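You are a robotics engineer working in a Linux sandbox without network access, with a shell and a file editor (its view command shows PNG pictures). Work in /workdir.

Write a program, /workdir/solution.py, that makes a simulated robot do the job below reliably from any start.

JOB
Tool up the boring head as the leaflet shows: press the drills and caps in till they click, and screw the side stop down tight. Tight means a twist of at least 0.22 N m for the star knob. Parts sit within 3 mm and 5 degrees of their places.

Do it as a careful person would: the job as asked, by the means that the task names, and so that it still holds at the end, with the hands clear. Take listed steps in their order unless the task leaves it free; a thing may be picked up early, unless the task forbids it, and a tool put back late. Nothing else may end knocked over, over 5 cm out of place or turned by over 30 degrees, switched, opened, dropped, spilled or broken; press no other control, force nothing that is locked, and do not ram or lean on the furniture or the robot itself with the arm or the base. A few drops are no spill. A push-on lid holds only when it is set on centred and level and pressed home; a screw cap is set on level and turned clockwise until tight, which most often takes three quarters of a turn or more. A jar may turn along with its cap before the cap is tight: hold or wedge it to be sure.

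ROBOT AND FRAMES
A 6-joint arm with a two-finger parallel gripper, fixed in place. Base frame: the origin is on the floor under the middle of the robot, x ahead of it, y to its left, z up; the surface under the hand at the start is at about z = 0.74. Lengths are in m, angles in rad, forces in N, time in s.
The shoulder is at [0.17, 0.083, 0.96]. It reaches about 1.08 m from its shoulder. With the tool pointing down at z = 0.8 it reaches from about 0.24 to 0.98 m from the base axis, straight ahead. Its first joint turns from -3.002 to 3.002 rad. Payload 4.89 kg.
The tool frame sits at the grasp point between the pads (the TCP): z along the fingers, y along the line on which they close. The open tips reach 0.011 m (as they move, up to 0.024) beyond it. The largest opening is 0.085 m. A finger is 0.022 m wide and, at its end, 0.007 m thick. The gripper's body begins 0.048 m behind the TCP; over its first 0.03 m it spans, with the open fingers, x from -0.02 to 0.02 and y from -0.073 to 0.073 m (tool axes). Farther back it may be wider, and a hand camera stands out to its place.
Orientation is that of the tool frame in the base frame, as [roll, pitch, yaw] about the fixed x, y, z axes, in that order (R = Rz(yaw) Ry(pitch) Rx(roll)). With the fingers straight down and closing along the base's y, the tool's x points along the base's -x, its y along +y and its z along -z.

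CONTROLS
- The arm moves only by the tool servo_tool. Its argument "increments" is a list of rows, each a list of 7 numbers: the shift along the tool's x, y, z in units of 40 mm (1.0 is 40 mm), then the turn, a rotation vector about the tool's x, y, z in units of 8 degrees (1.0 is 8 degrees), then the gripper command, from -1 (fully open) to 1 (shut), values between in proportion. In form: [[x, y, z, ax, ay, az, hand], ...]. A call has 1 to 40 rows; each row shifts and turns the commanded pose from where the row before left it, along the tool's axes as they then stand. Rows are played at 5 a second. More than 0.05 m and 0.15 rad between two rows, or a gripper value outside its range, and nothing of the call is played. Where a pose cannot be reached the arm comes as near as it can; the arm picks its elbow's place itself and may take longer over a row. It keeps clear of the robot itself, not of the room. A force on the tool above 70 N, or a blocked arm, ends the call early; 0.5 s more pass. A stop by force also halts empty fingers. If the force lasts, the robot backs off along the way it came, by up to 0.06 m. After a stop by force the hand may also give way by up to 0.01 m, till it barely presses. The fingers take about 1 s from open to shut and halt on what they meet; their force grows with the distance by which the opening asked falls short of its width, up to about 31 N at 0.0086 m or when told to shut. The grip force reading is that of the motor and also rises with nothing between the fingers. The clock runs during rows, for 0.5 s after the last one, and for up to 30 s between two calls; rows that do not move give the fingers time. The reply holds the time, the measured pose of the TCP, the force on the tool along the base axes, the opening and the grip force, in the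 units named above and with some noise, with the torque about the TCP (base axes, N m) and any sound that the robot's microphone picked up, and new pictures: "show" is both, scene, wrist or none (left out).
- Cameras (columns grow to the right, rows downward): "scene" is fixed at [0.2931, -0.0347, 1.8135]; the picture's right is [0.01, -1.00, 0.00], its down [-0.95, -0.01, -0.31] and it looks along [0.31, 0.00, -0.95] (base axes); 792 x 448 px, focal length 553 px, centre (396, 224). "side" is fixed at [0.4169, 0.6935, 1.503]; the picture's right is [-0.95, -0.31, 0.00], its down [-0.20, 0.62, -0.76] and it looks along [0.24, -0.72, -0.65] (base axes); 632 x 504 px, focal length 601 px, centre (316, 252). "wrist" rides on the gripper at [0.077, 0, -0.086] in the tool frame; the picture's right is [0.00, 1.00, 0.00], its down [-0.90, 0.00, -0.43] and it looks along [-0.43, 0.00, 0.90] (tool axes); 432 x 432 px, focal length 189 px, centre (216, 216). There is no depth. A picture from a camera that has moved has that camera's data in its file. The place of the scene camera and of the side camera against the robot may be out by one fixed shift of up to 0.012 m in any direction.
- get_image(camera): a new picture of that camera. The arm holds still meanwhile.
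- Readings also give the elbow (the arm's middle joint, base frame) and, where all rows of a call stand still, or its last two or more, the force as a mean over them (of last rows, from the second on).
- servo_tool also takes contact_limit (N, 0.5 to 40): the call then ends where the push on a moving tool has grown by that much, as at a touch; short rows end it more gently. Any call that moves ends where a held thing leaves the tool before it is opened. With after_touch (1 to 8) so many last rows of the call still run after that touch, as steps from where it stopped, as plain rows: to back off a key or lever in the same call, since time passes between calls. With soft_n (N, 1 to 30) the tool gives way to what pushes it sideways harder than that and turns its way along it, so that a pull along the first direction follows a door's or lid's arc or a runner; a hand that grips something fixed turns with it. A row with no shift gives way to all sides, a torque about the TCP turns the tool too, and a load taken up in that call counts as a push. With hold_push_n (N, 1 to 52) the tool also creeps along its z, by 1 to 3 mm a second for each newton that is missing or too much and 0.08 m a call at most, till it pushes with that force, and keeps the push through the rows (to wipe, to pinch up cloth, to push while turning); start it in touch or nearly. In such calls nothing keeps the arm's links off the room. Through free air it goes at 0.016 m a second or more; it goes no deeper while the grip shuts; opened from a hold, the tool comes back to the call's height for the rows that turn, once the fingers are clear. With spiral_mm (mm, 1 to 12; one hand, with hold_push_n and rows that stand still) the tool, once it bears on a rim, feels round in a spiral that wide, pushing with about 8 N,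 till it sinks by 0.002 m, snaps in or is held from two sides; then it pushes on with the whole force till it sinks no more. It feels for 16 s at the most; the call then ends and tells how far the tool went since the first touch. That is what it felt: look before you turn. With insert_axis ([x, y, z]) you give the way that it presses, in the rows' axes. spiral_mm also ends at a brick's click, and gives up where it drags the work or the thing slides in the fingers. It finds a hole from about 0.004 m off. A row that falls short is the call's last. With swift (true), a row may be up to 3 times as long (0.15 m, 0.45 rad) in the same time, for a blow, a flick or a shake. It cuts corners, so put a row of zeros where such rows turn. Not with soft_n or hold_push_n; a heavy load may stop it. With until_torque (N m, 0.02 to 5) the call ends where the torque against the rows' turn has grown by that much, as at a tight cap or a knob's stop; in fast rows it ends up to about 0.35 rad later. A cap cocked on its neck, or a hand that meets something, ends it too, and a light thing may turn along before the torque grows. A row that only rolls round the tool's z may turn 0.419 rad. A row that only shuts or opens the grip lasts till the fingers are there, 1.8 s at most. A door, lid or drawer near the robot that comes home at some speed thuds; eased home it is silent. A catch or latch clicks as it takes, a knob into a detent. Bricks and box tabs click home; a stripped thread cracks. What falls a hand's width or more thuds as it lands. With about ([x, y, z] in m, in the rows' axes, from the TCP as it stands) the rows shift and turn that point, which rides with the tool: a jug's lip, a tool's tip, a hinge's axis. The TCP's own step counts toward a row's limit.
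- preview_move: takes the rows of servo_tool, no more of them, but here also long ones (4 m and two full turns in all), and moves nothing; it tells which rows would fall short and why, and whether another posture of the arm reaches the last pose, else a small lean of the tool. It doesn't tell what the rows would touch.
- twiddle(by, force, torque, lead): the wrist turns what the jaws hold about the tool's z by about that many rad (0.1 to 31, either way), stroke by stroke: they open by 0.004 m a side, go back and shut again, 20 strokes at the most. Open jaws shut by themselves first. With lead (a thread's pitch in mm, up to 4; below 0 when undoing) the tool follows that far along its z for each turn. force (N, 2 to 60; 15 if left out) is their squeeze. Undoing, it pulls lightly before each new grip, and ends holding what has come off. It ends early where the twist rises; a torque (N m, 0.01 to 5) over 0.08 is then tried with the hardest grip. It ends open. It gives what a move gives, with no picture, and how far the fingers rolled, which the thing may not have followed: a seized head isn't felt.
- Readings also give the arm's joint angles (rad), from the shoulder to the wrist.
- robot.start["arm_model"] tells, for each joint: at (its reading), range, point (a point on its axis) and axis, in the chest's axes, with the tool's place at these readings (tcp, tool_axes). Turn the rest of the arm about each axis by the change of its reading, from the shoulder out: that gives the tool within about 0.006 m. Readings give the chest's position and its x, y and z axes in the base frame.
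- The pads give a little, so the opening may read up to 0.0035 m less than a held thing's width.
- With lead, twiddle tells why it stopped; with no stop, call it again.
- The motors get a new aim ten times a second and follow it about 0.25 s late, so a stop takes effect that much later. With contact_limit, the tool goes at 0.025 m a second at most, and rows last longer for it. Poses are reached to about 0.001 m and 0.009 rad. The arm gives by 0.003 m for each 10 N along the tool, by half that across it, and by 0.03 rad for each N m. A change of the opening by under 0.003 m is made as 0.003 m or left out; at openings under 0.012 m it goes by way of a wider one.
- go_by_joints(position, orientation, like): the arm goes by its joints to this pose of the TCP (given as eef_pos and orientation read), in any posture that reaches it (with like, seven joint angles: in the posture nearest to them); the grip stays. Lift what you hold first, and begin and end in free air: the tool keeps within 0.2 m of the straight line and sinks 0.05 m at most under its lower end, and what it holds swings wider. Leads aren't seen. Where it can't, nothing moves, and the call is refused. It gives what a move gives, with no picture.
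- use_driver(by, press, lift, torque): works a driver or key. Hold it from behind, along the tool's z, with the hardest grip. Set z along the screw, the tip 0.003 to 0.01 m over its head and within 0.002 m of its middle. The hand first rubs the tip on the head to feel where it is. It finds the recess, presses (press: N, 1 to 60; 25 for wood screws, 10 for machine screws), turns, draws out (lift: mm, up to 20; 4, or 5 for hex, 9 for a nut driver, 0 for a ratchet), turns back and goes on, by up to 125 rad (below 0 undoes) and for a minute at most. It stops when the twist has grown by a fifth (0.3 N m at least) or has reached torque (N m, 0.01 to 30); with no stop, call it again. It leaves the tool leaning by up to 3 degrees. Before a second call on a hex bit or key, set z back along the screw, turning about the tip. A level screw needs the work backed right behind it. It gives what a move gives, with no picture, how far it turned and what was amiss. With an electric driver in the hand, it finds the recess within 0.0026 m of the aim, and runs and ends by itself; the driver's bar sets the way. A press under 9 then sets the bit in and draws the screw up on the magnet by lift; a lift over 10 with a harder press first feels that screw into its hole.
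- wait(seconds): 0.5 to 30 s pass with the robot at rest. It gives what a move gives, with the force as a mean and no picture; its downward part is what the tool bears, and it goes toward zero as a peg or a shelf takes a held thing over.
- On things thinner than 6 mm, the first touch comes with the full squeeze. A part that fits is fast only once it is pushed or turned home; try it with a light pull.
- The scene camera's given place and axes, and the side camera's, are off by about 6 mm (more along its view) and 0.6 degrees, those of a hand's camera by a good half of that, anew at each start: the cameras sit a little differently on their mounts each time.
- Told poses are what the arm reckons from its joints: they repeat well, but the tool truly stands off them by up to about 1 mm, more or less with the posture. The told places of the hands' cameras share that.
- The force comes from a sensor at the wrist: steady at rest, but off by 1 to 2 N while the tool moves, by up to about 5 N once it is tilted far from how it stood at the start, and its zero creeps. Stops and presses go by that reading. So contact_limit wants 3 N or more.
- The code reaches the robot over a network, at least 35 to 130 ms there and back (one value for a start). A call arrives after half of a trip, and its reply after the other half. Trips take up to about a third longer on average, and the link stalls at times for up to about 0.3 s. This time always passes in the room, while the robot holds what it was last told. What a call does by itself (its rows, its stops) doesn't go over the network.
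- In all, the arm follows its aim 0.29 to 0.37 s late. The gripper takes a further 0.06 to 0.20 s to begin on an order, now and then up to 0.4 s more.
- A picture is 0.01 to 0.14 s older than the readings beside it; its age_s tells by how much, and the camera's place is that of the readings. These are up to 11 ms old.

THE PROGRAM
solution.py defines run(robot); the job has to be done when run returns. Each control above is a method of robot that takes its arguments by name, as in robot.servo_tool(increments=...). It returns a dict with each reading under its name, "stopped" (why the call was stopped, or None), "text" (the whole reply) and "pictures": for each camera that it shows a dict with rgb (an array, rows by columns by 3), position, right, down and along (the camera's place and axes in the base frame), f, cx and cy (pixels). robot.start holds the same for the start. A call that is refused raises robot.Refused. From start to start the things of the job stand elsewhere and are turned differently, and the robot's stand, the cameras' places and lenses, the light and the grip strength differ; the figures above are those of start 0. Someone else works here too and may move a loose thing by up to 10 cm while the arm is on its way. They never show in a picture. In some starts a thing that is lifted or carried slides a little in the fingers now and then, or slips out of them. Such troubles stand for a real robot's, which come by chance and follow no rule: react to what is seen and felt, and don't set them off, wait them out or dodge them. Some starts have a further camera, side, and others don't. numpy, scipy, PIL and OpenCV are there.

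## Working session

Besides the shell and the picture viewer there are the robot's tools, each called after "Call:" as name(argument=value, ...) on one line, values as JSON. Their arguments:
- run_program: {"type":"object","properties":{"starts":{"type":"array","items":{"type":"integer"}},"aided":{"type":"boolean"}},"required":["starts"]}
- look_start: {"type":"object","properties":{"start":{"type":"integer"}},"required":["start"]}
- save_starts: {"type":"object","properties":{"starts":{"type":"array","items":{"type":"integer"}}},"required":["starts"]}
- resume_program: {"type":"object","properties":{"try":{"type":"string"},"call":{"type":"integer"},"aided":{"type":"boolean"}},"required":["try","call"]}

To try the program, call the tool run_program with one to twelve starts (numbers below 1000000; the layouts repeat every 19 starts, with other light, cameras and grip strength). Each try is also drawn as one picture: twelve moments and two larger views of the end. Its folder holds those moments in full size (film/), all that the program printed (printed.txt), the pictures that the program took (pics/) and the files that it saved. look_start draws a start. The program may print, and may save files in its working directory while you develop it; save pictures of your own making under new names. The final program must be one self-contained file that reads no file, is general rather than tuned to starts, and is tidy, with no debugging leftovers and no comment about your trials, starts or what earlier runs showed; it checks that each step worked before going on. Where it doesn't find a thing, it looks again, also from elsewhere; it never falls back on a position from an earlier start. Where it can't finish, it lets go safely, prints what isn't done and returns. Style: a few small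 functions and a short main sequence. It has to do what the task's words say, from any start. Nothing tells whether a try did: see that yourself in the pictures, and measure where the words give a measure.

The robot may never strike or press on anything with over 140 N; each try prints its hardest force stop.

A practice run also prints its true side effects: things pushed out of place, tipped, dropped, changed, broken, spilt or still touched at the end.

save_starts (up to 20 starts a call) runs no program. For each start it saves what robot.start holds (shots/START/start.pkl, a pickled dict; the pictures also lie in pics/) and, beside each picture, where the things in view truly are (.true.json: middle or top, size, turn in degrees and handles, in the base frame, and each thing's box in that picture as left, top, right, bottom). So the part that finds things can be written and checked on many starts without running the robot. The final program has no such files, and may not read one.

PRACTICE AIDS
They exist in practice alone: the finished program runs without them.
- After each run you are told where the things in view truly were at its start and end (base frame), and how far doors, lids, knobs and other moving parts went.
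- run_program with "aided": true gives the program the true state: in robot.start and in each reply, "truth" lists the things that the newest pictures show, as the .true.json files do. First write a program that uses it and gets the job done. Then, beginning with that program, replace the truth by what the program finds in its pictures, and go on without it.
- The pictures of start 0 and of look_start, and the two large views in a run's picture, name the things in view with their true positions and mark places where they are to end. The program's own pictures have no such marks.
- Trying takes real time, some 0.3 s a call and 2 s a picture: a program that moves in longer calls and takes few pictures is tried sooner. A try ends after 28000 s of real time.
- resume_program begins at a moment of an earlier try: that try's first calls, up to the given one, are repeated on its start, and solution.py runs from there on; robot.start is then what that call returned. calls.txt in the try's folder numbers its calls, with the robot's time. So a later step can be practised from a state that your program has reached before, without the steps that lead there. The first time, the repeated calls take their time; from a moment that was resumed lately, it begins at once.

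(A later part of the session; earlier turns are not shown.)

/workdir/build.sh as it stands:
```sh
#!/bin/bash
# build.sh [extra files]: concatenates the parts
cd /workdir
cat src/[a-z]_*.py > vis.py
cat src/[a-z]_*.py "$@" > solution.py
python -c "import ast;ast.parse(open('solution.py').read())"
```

```bash
cd /workdir; sed -n '23,$p' runs/011_start5/dev.txt | grep -v '^> \(locate\|next_move\|still\|refit\|take\)' | cut -c1-200 | sed -n '1,40p;125,300p'
```

```text
> bring thick black drill
< locate  [0.8002 0.2943 0.786 ]
< last=True leans 0 0 width 18.8 open 34.8 goal [0.7753 0.1402 0.8016] cpu 0.1
  21 servo n=21  t=46 p=[0.8007, 0.2937, 0.8604] err=[0.5, -0.6, -0.6] a=0.007 gap=34.9 F=[0, 0, 0]  
  22 pic wrist
< still_there True [0.8002 0.2943 0.786 ]
  23 servo n=2 {'contact_limit': 8} t=50 p=[0.8005, 0.2938, 0.7893] err=[0.3, -0.5, 0.3] a=0.004 gap=34.9 F=[0, 0, 0]  
  24 servo n=1  t=52 p=[0.8005, 0.2939, 0.7891] err=[0.3, -0.4, 0.1] a=0.002 gap=18.7 F=[0, 1, 0]  
  25 servo n=1  t=53 p=[0.8001, 0.2934, 0.8234] err=[-0.1, -0.9, -0.6] a=0.004 gap=18.7 F=[0, 0, -1]   T:inhand err tool[-0.3, -0.1, 0.3] tilt 0 yaw -90.0
  26 servo n=11  t=56 p=[0.776, 0.141, 0.8944] err=[0.7, 0.8, 0.8] a=0.005 gap=18.7 F=[-1, 0, -1]   T:inhand err tool[0.1, -0.5, 0.3] tilt 0 yaw -90.0
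  27 pic wrist T:inhand err tool[0.1, -0.5, 0.3] tilt 0 yaw -90.0
  28 servo n=2 {'contact_limit': 8} t=59 p=[0.7753, 0.14, 0.8444] err=[0.0, -0.2, 2.8] a=0.006 gap=18.7 F=[0, 0, 0] row 2: TOUCH  T:inhand err tool[0.3, -0.2, 0.3] tilt 0 yaw -90.0
> let_go 
  29 servo n=1  t=60 p=[0.7753, 0.14, 0.8444] err=[0.0, 0.0, 0.0] a=0.000 gap=26.6 F=[0, 0, 0]   T:inhand err tool[0.3, -0.2, 0.3] tilt 0 yaw -90.0
  30 servo n=2  t=61 p=[0.7753, 0.1401, 0.9155] err=[0.0, 0.1, -0.1] a=0.000 gap=26.6 F=[0, 0, 0]  
> press thick black drill
  31 servo n=1  t=63 p=[0.7754, 0.1401, 0.9156] err=[0.1, 0.0, 0.1] a=0.000 gap=0.0 F=[0, 0, -1]  
  32 servo n=2  t=64 p=[0.7752, 0.1402, 0.9182] err=[-0.1, 0.0, -0.4] a=0.005 gap=0.0 F=[0, 1, 0]  
  33 servo n=1 {'contact_limit': 20} t=66 p=[0.7752, 0.14, 0.9024] err=[-0.1, -0.2, 23.8] a=0.008 gap=0.0 F=[-1, 1, 3] row 1: TOUCH snap
  34 servo n=1  t=67 p=[0.7754, 0.1403, 0.9176] err=[0.1, 0.1, -1.0] a=0.006 gap=0.0 F=[0, 0, -1]  
> bring thick orange drill
< locate  [ 0.8001 -0.2937  0.786 ]
< last=True leans 0 0 width 19.0 open 35.0 goal [ 0.7751 -0.0838  0.8016] cpu 0.1
  35 servo n=20  t=72 p=[0.8, -0.2945, 0.8611] err=[-0.1, -0.8, 0.1] a=0.011 gap=34.9 F=[0, 0, 0]  
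  36 pic wrist
< still_there True [ 0.8001 -0.2937  0.786 ]
  37 servo n=2 {'contact_limit': 8} t=76 p=[0.8004, -0.2931, 0.7898] err=[0.3, 0.6, 0.8] a=0.003 gap=34.9 F=[0, 0, 0]  
  38 servo n=1  t=77 p=[0.8002, -0.2934, 0.7898] err=[0.1, 0.3, 0.8] a=0.006 gap=18.7 F=[-1, 0, 0]  
  39 servo n=1  t=78 p=[0.8001, -0.2932, 0.8241] err=[-0.0, 0.5, 0.1] a=0.009 gap=18.7 F=[0, 0, -2]   T:inhand err tool[0.4, 0.3, 0.3] tilt 0 yaw -90.0
  40 servo n=19  t=83 p=[0.7754, -0.0828, 0.8929] err=[0.3, 1.0, -0.7] a=0.006 gap=18.7 F=[0, 0, -1]   T:inhand err tool[-0.2, 0.0, 0.1] tilt 0 yaw -165.0
  41 pic wrist T:inhand err tool[-0.2, 0.0, 0.1] tilt 0 yaw -165.0
  42 servo n=2 {'contact_limit': 8} t=86 p=[0.7754, -0.0838, 0.8451] err=[0.3, 0.0, 3.5] a=0.006 gap=18.7 F=[0, 1, 0] row 2: TOUCH  T:inhand err tool[-0.2, 0.0, 0.3] tilt 0 yaw -165.0
> let_go 
  43 servo n=1  t=87 p=[0.7754, -0.0838, 0.8451] err=[0.0, 0.0, 0.0] a=0.000 gap=26.6 F=[0, 0, 0]   T:inhand err tool[-0.2, 0.0, 0.3] tilt 0 yaw -165.0
  44 servo n=2  t=88 p=[0.7753, -0.0844, 0.9153] err=[-0.1, -0.6, -0.3] a=0.002 gap=26.6 F=[0, 0, -1]  
> press thick orange drill
  45 servo n=1  t=90 p=[0.7753, -0.0843, 0.9153] err=[0.0, 0.1, 0.0] a=0.002 gap=0.0 F=[0, 0, -1]  
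  46 servo n=2  t=91 p=[0.7755, -0.0844, 0.9188] err=[0.4, -0.6, 0.2] a=0.011 gap=0.0 F=[0, 0, -1]  
  47 servo n=2 {'contact_limit': 20} t=93 p=[0.7763, -0.0841, 0.9027] err=[1.2, -0.3, 24.1] a=0.007 gap=0.0 F=[0, 0, 0] row 2: TOUCH snap
  48 servo n=1  t=94 p=[0.7734, -0.0835, 0.9183] err=[-1.7, 0.3, -0.3] a=0.009 gap=0.0 F=[0, 0, -1]  
< locate  [ 0.6708 -0.3394  0.75  ]
< last=False leans 35 55 width 20.0 open 36.0 goal [0.8    0.2523 0.752 ] cpu 1.3
  107 servo n=7  t=210 p=[0.6819, -0.3537, 0.8109] err=[-1.0, -0.2, 1.9] a=0.012 gap=36.0 F=[0, -1, 1]  
  108 pic wrist
< refit 0.9465926091863237 [ 0.6703 -0.3392  0.75  ]
< still_there True [ 0.6703 -0.3392  0.75  ]
  109 servo n=2 {'contact_limit': 8} t=213 p=[0.682, -0.3529, 0.7688] err=[-0.6, 0.1, -0.2] a=0.004 gap=36.0 F=[0, -1, 2]  
  110 servo n=1  t=215 p=[0.682, -0.3529, 0.7688] err=[-0.6, 0.1, -0.2] a=0.004 gap=20.2 F=[0, 0, 2]  
  111 servo n=1  t=216 p=[0.6821, -0.3528, 0.8036] err=[-0.5, 0.2, -0.4] a=0.003 gap=20.2 F=[0, 0, 1]   T:inhand err tool[-0.7, -0.1, -0.8] tilt 90 yaw -151.0
  112 servo n=23  t=221 p=[0.7814, 0.2527, 0.8379] err=[0.3, 0.4, 1.4] a=0.005 gap=20.2 F=[0, 2, -1]   T:inhand err tool[-0.6, 0.0, -0.8] tilt 1 yaw 180.0
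  113 pic wrist T:inhand err tool[-1.2, 0.0, -0.0] tilt 1 yaw 180.0
  114 servo n=2 {'contact_limit': 8} t=224 p=[0.7813, 0.2519, 0.787] err=[0.2, -0.4, 0.5] a=0.005 gap=20.2 F=[0, 2, -1]   T:inhand err tool[-0.8, -0.2, -0.7] tilt 1 yaw 180.0
> let_go 
  115 servo n=1  t=225 p=[0.7813, 0.2519, 0.787] err=[0.2, -0.4, 0.5] a=0.005 gap=28.4 F=[0, 2, -1]   T:inhand err tool[5.5, -0.3, 2.5] tilt 0 yaw 165.0
  116 servo n=2  t=226 p=[0.7813, 0.252, 0.8263] err=[0.2, -0.3, -0.2] a=0.005 gap=28.4 F=[1, 2, -1]  
< locate  [0.8    0.2523 0.763 ]
< last=True leans 0 0 width 19.8 open 35.8 goal [0.7752 0.0762 0.8016] cpu 0.1
  117 servo n=11  t=229 p=[0.7998, 0.2522, 0.8293] err=[-0.2, -0.1, 0.3] a=0.004 gap=36.4 F=[0, 0, 0]  
  118 pic wrist
< still_there True [0.8    0.2523 0.763 ]
  119 servo n=2 {'contact_limit': 8} t=232 p=[0.8, 0.252, 0.7895] err=[-0.0, -0.3, 0.5] a=0.004 gap=36.4 F=[0, 0, 0]  
  120 servo n=1  t=234 p=[0.7999, 0.252, 0.7894] err=[-0.1, -0.3, 0.4] a=0.003 gap=19.4 F=[0, 0, 0]  
  121 servo n=1  t=234 p=[0.7998, 0.2522, 0.8233] err=[-0.2, -0.1, -0.7] a=0.002 gap=19.4 F=[0, 0, 0]   T:inhand err tool[1.0, -0.2, -0.1] tilt 0 yaw 165.0
  122 servo n=15  t=238 p=[0.7756, 0.0764, 0.8937] err=[0.4, 0.2, 0.1] a=0.003 gap=19.4 F=[0, 0, 0]   T:inhand err tool[0.8, 0.1, 0.3] tilt 0 yaw -149.0
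  123 pic wrist T:inhand err tool[0.8, 0.1, 0.3] tilt 0 yaw -149.0
  124 servo n=2 {'contact_limit': 8} t=241 p=[0.7753, 0.0765, 0.8449] err=[0.1, 0.3, 3.3] a=0.003 gap=19.4 F=[0, 0, 1] row 2: TOUCH  T:inhand err tool[0.7, -0.3, 0.5] tilt 0 yaw -149.0
> let_go 
  125 servo n=1  t=242 p=[0.7751, 0.0765, 0.8448] err=[-0.2, 0.0, -0.1] a=0.006 gap=27.7 F=[0, 0, 0]   T:inhand err tool[0.6, -0.4, 0.4] tilt 0 yaw -149.0
  126 servo n=2  t=244 p=[0.7752, 0.0764, 0.8848] err=[-0.1, -0.1, -0.1] a=0.006 gap=27.7 F=[0, 0, 0]  
> press first cap
  127 servo n=1  t=245 p=[0.7752, 0.0764, 0.8847] err=[0.0, 0.0, -0.1] a=0.000 gap=0.0 F=[0, 0, 0]  
  128 servo n=2  t=246 p=[0.7747, 0.0754, 0.8724] err=[-0.5, -0.8, -0.2] a=0.004 gap=0.0 F=[0, 0, 0]  
  129 servo n=1 {'contact_limit': 20} t=248 p=[0.7757, 0.0761, 0.8569] err=[0.5, -0.1, 24.3] a=0.008 gap=0.0 F=[0, 0, 0] row 1: TOUCH snap
  130 servo n=1  t=249 p=[0.7744, 0.0762, 0.8728] err=[-0.8, 0.0, 0.2] a=0.005 gap=0.0 F=[0, 0, 0]  
> bring second cap
  131 servo n=13  t=253 p=[0.7424, 0.3027, 0.8279] err=[-0.1, 0.4, 0.9] a=0.008 gap=0.0 F=[0, 0, 0]  
  132 pic wrist
< refit 0.9539786258334706 [0.6938 0.2776 0.75  ]
< locate  [0.6938 0.2776 0.75  ]
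< last=False leans 35 55 width 20.0 open 36.0 goal [0.8    0.2523 0.752 ] cpu 1.2
  133 servo n=15  t=258 p=[0.7057, 0.2638, 0.8103] err=[0.3, 0.7, 1.3] a=0.008 gap=36.0 F=[0, 0, 2]  
  134 pic wrist
< refit 0.9464075977787225 [0.6936 0.2776 0.75  ]
< still_there True [0.6936 0.2776 0.75  ]
  135 servo n=2 {'contact_limit': 8} t=261 p=[0.7047, 0.263, 0.7688] err=[-0.4, -0.1, -0.2] a=0.003 gap=36.0 F=[0, -1, 2]  
  136 servo n=1  t=262 p=[0.7047, 0.2629, 0.7689] err=[-0.4, -0.2, -0.1] a=0.003 gap=20.2 F=[0, -1, 2]  
  137 servo n=1  t=263 p=[0.7045, 0.2632, 0.8039] err=[-0.6, 0.1, -0.1] a=0.002 gap=20.2 F=[0, 0, 1]   T:inhand err tool[-0.3, -0.8, -0.3] tilt 90 yaw -141.0
  138 servo n=17  t=268 p=[0.7808, 0.252, 0.837] err=[-0.3, -0.3, 0.5] a=0.003 gap=20.2 F=[0, 1, -2]   T:inhand err tool[-0.4, -0.4, -0.0] tilt 1 yaw -180.0
  139 pic wrist T:inhand err tool[-0.4, -0.4, -0.0] tilt 1 yaw -180.0
  140 servo n=2 {'contact_limit': 8} t=270 p=[0.7812, 0.2518, 0.786] err=[0.1, -0.5, -0.5] a=0.003 gap=20.2 F=[0, 1, 0]   T:inhand err tool[-0.1, -0.2, -0.3] tilt 0 yaw -180.0
> let_go 
  141 servo n=1  t=272 p=[0.7812, 0.2519, 0.7861] err=[0.1, -0.4, -0.4] a=0.003 gap=28.4 F=[0, 2, -1]   T:inhand err tool[3.9, -0.3, 2.6] tilt 0 yaw -156.0
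  142 servo n=2  t=273 p=[0.7812, 0.252, 0.8262] err=[0.1, -0.3, -0.3] a=0.004 gap=28.4 F=[1, 1, -1]  
< locate  [0.8    0.2523 0.763 ]
< last=True leans 0 0 width 19.8 open 35.8 goal [ 0.7752 -0.0198  0.8016] cpu 0.1
  143 servo n=11  t=276 p=[0.8002, 0.2525, 0.8288] err=[0.2, 0.2, -0.2] a=0.002 gap=36.4 F=[0, 0, 0]  
  144 pic wrist
< still_there True [0.8    0.2523 0.763 ]
  145 servo n=1 {'contact_limit': 8} t=278 p=[0.7993, 0.2528, 0.7894] err=[-0.7, 0.5, 0.4] a=0.002 gap=36.4 F=[0, 0, 0]  
  146 servo n=1  t=280 p=[0.8006, 0.2529, 0.7896] err=[0.6, 0.6, 0.6] a=0.002 gap=19.4 F=[0, 0, 0]  
  147 servo n=1  t=281 p=[0.8, 0.2522, 0.8239] err=[-0.0, -0.1, -0.1] a=0.001 gap=19.4 F=[0, 0, 0]   T:inhand err tool[0.3, 0.5, 0.3] tilt 1 yaw -156.0
  148 servo n=15  t=285 p=[0.7752, -0.0196, 0.8931] err=[0.0, 0.2, -0.5] a=0.003 gap=19.4 F=[0, 0, 0]   T:inhand err tool[-0.2, 0.5, 0.5] tilt 1 yaw -111.0
  149 pic wrist T:inhand err tool[-0.2, 0.5, 0.5] tilt 1 yaw -111.0
  150 servo n=2 {'contact_limit': 8} t=288 p=[0.7753, -0.0195, 0.845] err=[0.1, 0.3, 3.4] a=0.004 gap=19.4 F=[0, 1, 1] row 2: TOUCH  T:inhand err tool[-0.1, 0.5, 0.4] tilt 1 yaw -111.0
> let_go 
  151 servo n=1  t=289 p=[0.7751, -0.0195, 0.8447] err=[-0.2, 0.0, -0.3] a=0.010 gap=27.4 F=[0, 0, 0]   T:inhand err tool[-0.3, 0.1, 0.1] tilt 0 yaw -111.0
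  152 servo n=2  t=290 p=[0.7756, -0.0197, 0.8848] err=[0.3, -0.2, -0.2] a=0.010 gap=27.4 F=[0, 0, -1]  
> press second cap
  153 servo n=1  t=292 p=[0.7756, -0.0197, 0.8849] err=[0.0, 0.0, 0.1] a=0.000 gap=0.0 F=[0, 0, 0]  
  154 servo n=2  t=293 p=[0.7743, -0.0193, 0.8726] err=[-0.9, 0.5, 0.0] a=0.004 gap=0.0 F=[0, 0, 0]  
  155 servo n=2 {'contact_limit': 20} t=295 p=[0.7755, -0.0205, 0.8569] err=[0.3, -0.7, 24.3] a=0.004 gap=0.0 F=[0, 1, 1] row 2: TOUCH snap
  156 servo n=1  t=296 p=[0.7749, -0.0192, 0.8727] err=[-0.3, 0.6, 0.1] a=0.004 gap=0.0 F=[0, 0, -1]  
> bring side stop
  157 servo n=17  t=300 p=[0.7258, -0.0184, 0.861] err=[-0.2, 0.6, 0.1] a=0.006 gap=0.0 F=[0, 0, 0]  
  158 pic wrist
< refit 0.964998488614014 [ 0.6754 -0.017   0.754 ]
< locate  [ 0.6754 -0.017   0.754 ]
< last=True leans 0 0 width 44.0 open 60.0 goal [ 0.7751 -0.1458  0.7986] cpu 0.0
  159 servo n=14  t=304 p=[0.6754, -0.0164, 0.8054] err=[0.0, 0.6, 0.8] a=0.004 gap=60.1 F=[1, 0, 0]  
  160 pic wrist
< refit 0.9614306394167966 [ 0.6754 -0.0171  0.754 ]
< still_there True [ 0.6754 -0.0171  0.754 ]
  161 servo n=2 {'contact_limit': 8} t=307 p=[0.675, -0.0171, 0.7645] err=[-0.4, -0.0, -0.1] a=0.004 gap=60.1 F=[0, 0, 0]  
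  162 servo n=1  t=309 p=[0.6749, -0.0172, 0.7646] err=[-0.5, -0.1, -0.0] a=0.005 gap=43.9 F=[0, 0, 0]  
  163 servo n=1  t=310 p=[0.6749, -0.0174, 0.7993] err=[-0.5, -0.3, -0.3] a=0.005 gap=43.9 F=[0, 0, -1]   T:inhand err tool[-0.6, -0.5, -0.3] tilt 0 yaw -79.0
  164 servo n=12  t=313 p=[0.7753, -0.1384, 0.8732] err=[0.2, 0.4, 0.0] a=0.008 gap=43.9 F=[0, 0, -1]   T:inhand err tool[-0.7, -0.9, -0.4] tilt 1 yaw -90.0
  165 pic wrist T:inhand err tool[-0.7, -0.9, -0.4] tilt 1 yaw -90.0
  166 servo n=2 {'contact_limit': 8} t=316 p=[0.7747, -0.1386, 0.8227] err=[-0.4, 0.2, 1.5] a=0.007 gap=43.9 F=[1, 1, 2]   T:inhand err tool[-0.5, -0.2, 0.1] tilt 0 yaw -91.0
> let_go 
  167 servo n=1  t=318 p=[0.7749, -0.1387, 0.8214] err=[-0.2, 0.1, 0.2] a=0.007 gap=51.8 F=[0, 0, 0]   T:inhand err tool[-0.3, -0.4, -1.2] tilt 0 yaw -91.0
  168 servo n=2  t=319 p=[0.7749, -0.1388, 0.8624] err=[-0.2, 0.0, 0.0] a=0.007 gap=51.8 F=[0, 0, -1]  
> bring star knob
  169 servo n=16  t=323 p=[0.6758, -0.2783, 0.8326] err=[0.5, -0.7, -0.4] a=0.004 gap=51.8 F=[0, 0, 0]  
  170 pic wrist
< refit 0.8900824820935287 [ 0.6263 -0.253   0.756 ]
< locate  [ 0.6263 -0.253   0.756 ]
< last=True leans 0 0 width 36.3 open 52.3 goal [ 0.7751 -0.1458  0.8286] cpu 0.1
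  171 servo n=3  t=324 p=[0.6276, -0.2552, 0.8184] err=[0.3, -1.0, -0.3] a=0.005 gap=51.8 F=[1, 0, 0]  
  172 pic wrist
< refit 0.8997795333385107 [ 0.6263 -0.2528  0.756 ]
< still_there True [ 0.6263 -0.2528  0.756 ]
  173 servo n=1 {'contact_limit': 8} t=327 p=[0.628, -0.2542, 0.7788] err=[0.7, -0.2, 0.1] a=0.005 gap=51.8 F=[0, 0, 0]  
  174 servo n=1  t=329 p=[0.6279, -0.2541, 0.7788] err=[0.6, -0.1, 0.1] a=0.005 gap=36.0 F=[0, 1, 0]  
  175 servo n=1  t=330 p=[0.6275, -0.2539, 0.8134] err=[0.2, 0.1, -0.3] a=0.005 gap=36.0 F=[1, 0, -1]   T:inhand err tool[-0.9, 0.8, -0.4] tilt 1 yaw -158.0
  176 servo n=19  t=334 p=[0.7746, -0.1449, 0.9169] err=[0.6, 0.2, -0.3] a=0.006 gap=36.0 F=[0, 0, -1]   T:inhand err tool[-1.1, 0.4, 0.1] tilt 1 yaw 93.0
  177 pic wrist T:inhand err tool[-0.5, 1.3, 0.1] tilt 1 yaw 93.0
  178 servo n=2 {'contact_limit': 8} t=337 p=[0.774, -0.1453, 0.8654] err=[0.0, -0.2, 0.2] a=0.008 gap=36.0 F=[0, 0, 0]   T:inhand err tool[-1.4, 1.1, -0.4] tilt 1 yaw 93.0
  179 twidd n=0 {'by': 31, 'force': 15, 'torque': 0.3, 'lead': 1.25} t=404 p=[0.7758, -0.1469, 0.8634] err=[1.8, -1.8, -1.8] a=0.868 gap=54.0 F=[0, 1, 0]   T:inhand err tool[-3.2, -3.3, 4.6] tilt 0 ya
      TEXT time: 403.7 | eef_pos: [0.7758, -0.1469, 0.8634] | orientation: [3.129, 0.007, 0.126] | wrist_force: [0.3, 0.9, 0.0] | mean force: [0.57, 0.53, -0.02] | moment: [-0.15, 0.06, 0.0] | finger_
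  180 twidd n=0 {'by': 31, 'force': 15, 'torque': 0.3, 'lead': 1.25} t=473 p=[0.7747, -0.145, 0.861] err=[0.7, 0.1, -4.2] a=0.860 gap=54.0 F=[0, 0, 0]   T:inhand err tool[-0.7, 1.0, 5.2] tilt 0 yaw 43
      TEXT time: 473.3 | eef_pos: [0.7747, -0.145, 0.861] | orientation: [3.129, 0.003, 0.134] | wrist_force: [0.2, 0.2, 0.1] | mean force: [0.56, 0.18, 0.13] | moment: [-0.05, 0.04, -0.02] | finger_g
  181 twidd n=0 {'by': 31, 'force': 15, 'torque': 0.3, 'lead': 1.25} t=514 p=[0.7744, -0.1458, 0.8595] err=[0.4, -0.7, -5.7] a=0.163 gap=54.0 F=[0, 0, 0] the twist at the wrist rose to the torque aske
      TEXT time: 514.2 | eef_pos: [0.7744, -0.1458, 0.8595] | orientation: [3.141, 0.009, 1.157] | wrist_force: [0.3, 0.3, -0.4] | mean force: [0.2, 0.37, -0.34] | moment: [-0.06, 0.06, -0.03] | finge
  182 servo n=2  t=515 p=[0.7747, -0.1459, 0.9093] err=[0.3, -0.1, -0.2] a=0.000 gap=54.0 F=[0, 0, 0]  
```

```bash
cd /workdir
grep TEXT runs/011_start5/dev.txt | cut -c1-1000; grep -c feel_in runs/011_start5/dev.txt; grep 'twidd' runs/011_start5/dev.txt | cut -c1-400; grep 'contact_limit.: [24]0' runs/011_start5/dev.txt | cut -c1-170; cat runs/011_start5/printed.txt | tail -5; ls runs/011_start5
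```

```text
      TEXT time: 403.7 | eef_pos: [0.7758, -0.1469, 0.8634] | orientation: [3.129, 0.007, 0.126] | wrist_force: [0.3, 0.9, 0.0] | mean force: [0.57, 0.53, -0.02] | moment: [-0.15, 0.06, 0.0] | finger_gap: 0.054 | grip_force: 0.1 | joint angles: [-0.382, 0.693, 0.0, 1.36, 2.053, 1.585, 2.634] | elbow: [0.314, -0.0949, 1.287] | chest position: [0.0001, -0.0001, 0.96] | chest axes: [[1.0, 0.0, 0.0], [0.0, 1.0, 0.0], [0.0, 0.0, 1.0]] | fingers rolled: 16.581 | strokes: 6
      TEXT time: 473.3 | eef_pos: [0.7747, -0.145, 0.861] | orientation: [3.129, 0.003, 0.134] | wrist_force: [0.2, 0.2, 0.1] | mean force: [0.56, 0.18, 0.13] | moment: [-0.05, 0.04, -0.02] | finger_gap: 0.054 | grip_force: 0.0 | joint angles: [-0.38, 0.691, 0.0, 1.37, 2.063, 1.583, 2.627] | elbow: [0.314, -0.0938, 1.2871] | chest position: [0.0001, -0.0001, 0.96] | chest axes: [[1.0, 0.0, 0.0], [0.0, 1.0, 0.0], [0.0, 0.0, 1.0]] | fingers rolled: 15.708 | strokes: 6
      TEXT time: 514.2 | eef_pos: [0.7744, -0.1458, 0.8595] | orientation: [3.141, 0.009, 1.157] | wrist_force: [0.3, 0.3, -0.4] | mean force: [0.2, 0.37, -0.34] | moment: [-0.06, 0.06, -0.03] | finger_gap: 0.054 | grip_force: 0.0 | joint angles: [-0.384, 0.695, 0.0, 1.368, 2.061, 1.58, 1.602] | elbow: [0.315, -0.0949, 1.287] | chest position: [0.0001, -0.0001, 0.96] | chest axes: [[1.0, 0.0, 0.0], [0.0, 1.0, 0.0], [0.0, 0.0, 1.0]] | fingers rolled: 5.253 | strokes: 4 | stopped: the twist at the wrist rose to the torque asked for
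0
  179 twidd n=0 {'by': 31, 'force': 15, 'torque': 0.3, 'lead': 1.25} t=404 p=[0.7758, -0.1469, 0.8634] err=[1.8, -1.8, -1.8] a=0.868 gap=54.0 F=[0, 1, 0]   T:inhand err tool[-3.2, -3.3, 4.6] tilt 0 yaw -136.0
  180 twidd n=0 {'by': 31, 'force': 15, 'torque': 0.3, 'lead': 1.25} t=473 p=[0.7747, -0.145, 0.861] err=[0.7, 0.1, -4.2] a=0.860 gap=54.0 F=[0, 0, 0]   T:inhand err tool[-0.7, 1.0, 5.2] tilt 0 yaw 43.0
  181 twidd n=0 {'by': 31, 'force': 15, 'torque': 0.3, 'lead': 1.25} t=514 p=[0.7744, -0.1458, 0.8595] err=[0.4, -0.7, -5.7] a=0.163 gap=54.0 F=[0, 0, 0] the twist at the wrist rose to the torque asked for  T:inhand err tool[-2.1, 1.1, 4.7] tilt 0 yaw 39.0
  33 servo n=1 {'contact_limit': 20} t=66 p=[0.7752, 0.14, 0.9024] err=[-0.1, -0.2, 23.8] a=0.008 gap=0.0 F=[-1, 1, 3] row 1: TOUCH snap
  47 servo n=2 {'contact_limit': 20} t=93 p=[0.7763, -0.0841, 0.9027] err=[1.2, -0.3, 24.1] a=0.007 gap=0.0 F=[0, 0, 0] row 2: TOUCH snap
  61 servo n=1 {'contact_limit': 20} t=122 p=[0.7759, 0.1081, 0.9026] err=[0.6, -0.1, 24.0] a=0.008 gap=0.0 F=[-2, 0, 3] row 1: TOUCH snap
  75 servo n=2 {'contact_limit': 20} t=149 p=[0.7755, -0.0519, 0.9024] err=[0.3, -0.1, 23.8] a=0.011 gap=0.0 F=[0, 1, 1] row 2: TOUCH snap
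  89 servo n=1 {'contact_limit': 20} t=174 p=[0.7761, 0.0434, 0.9028] err=[0.9, -0.8, 24.2] a=0.006 gap=0.0 F=[0, 0, 2] row 1: TOUCH snap
  103 servo n=2 {'contact_limit': 20} t=201 p=[0.7762, 0.0115, 0.9029] err=[1.0, -0.7, 24.3] a=0.008 gap=0.0 F=[0, 0, 0] row 2: TOUCH snap
  129 servo n=1 {'contact_limit': 20} t=248 p=[0.7757, 0.0761, 0.8569] err=[0.5, -0.1, 24.3] a=0.008 gap=0.0 F=[0, 0, 0] row 1: TOUCH snap
  155 servo n=2 {'contact_limit': 20} t=295 p=[0.7755, -0.0205, 0.8569] err=[0.3, -0.7, 24.3] a=0.004 gap=0.0 F=[0, 1, 1] row 2: TOUCH snap

calls.txt
dev.txt
film
film.png
log.pkl
pics
printed.txt
solution.py
```

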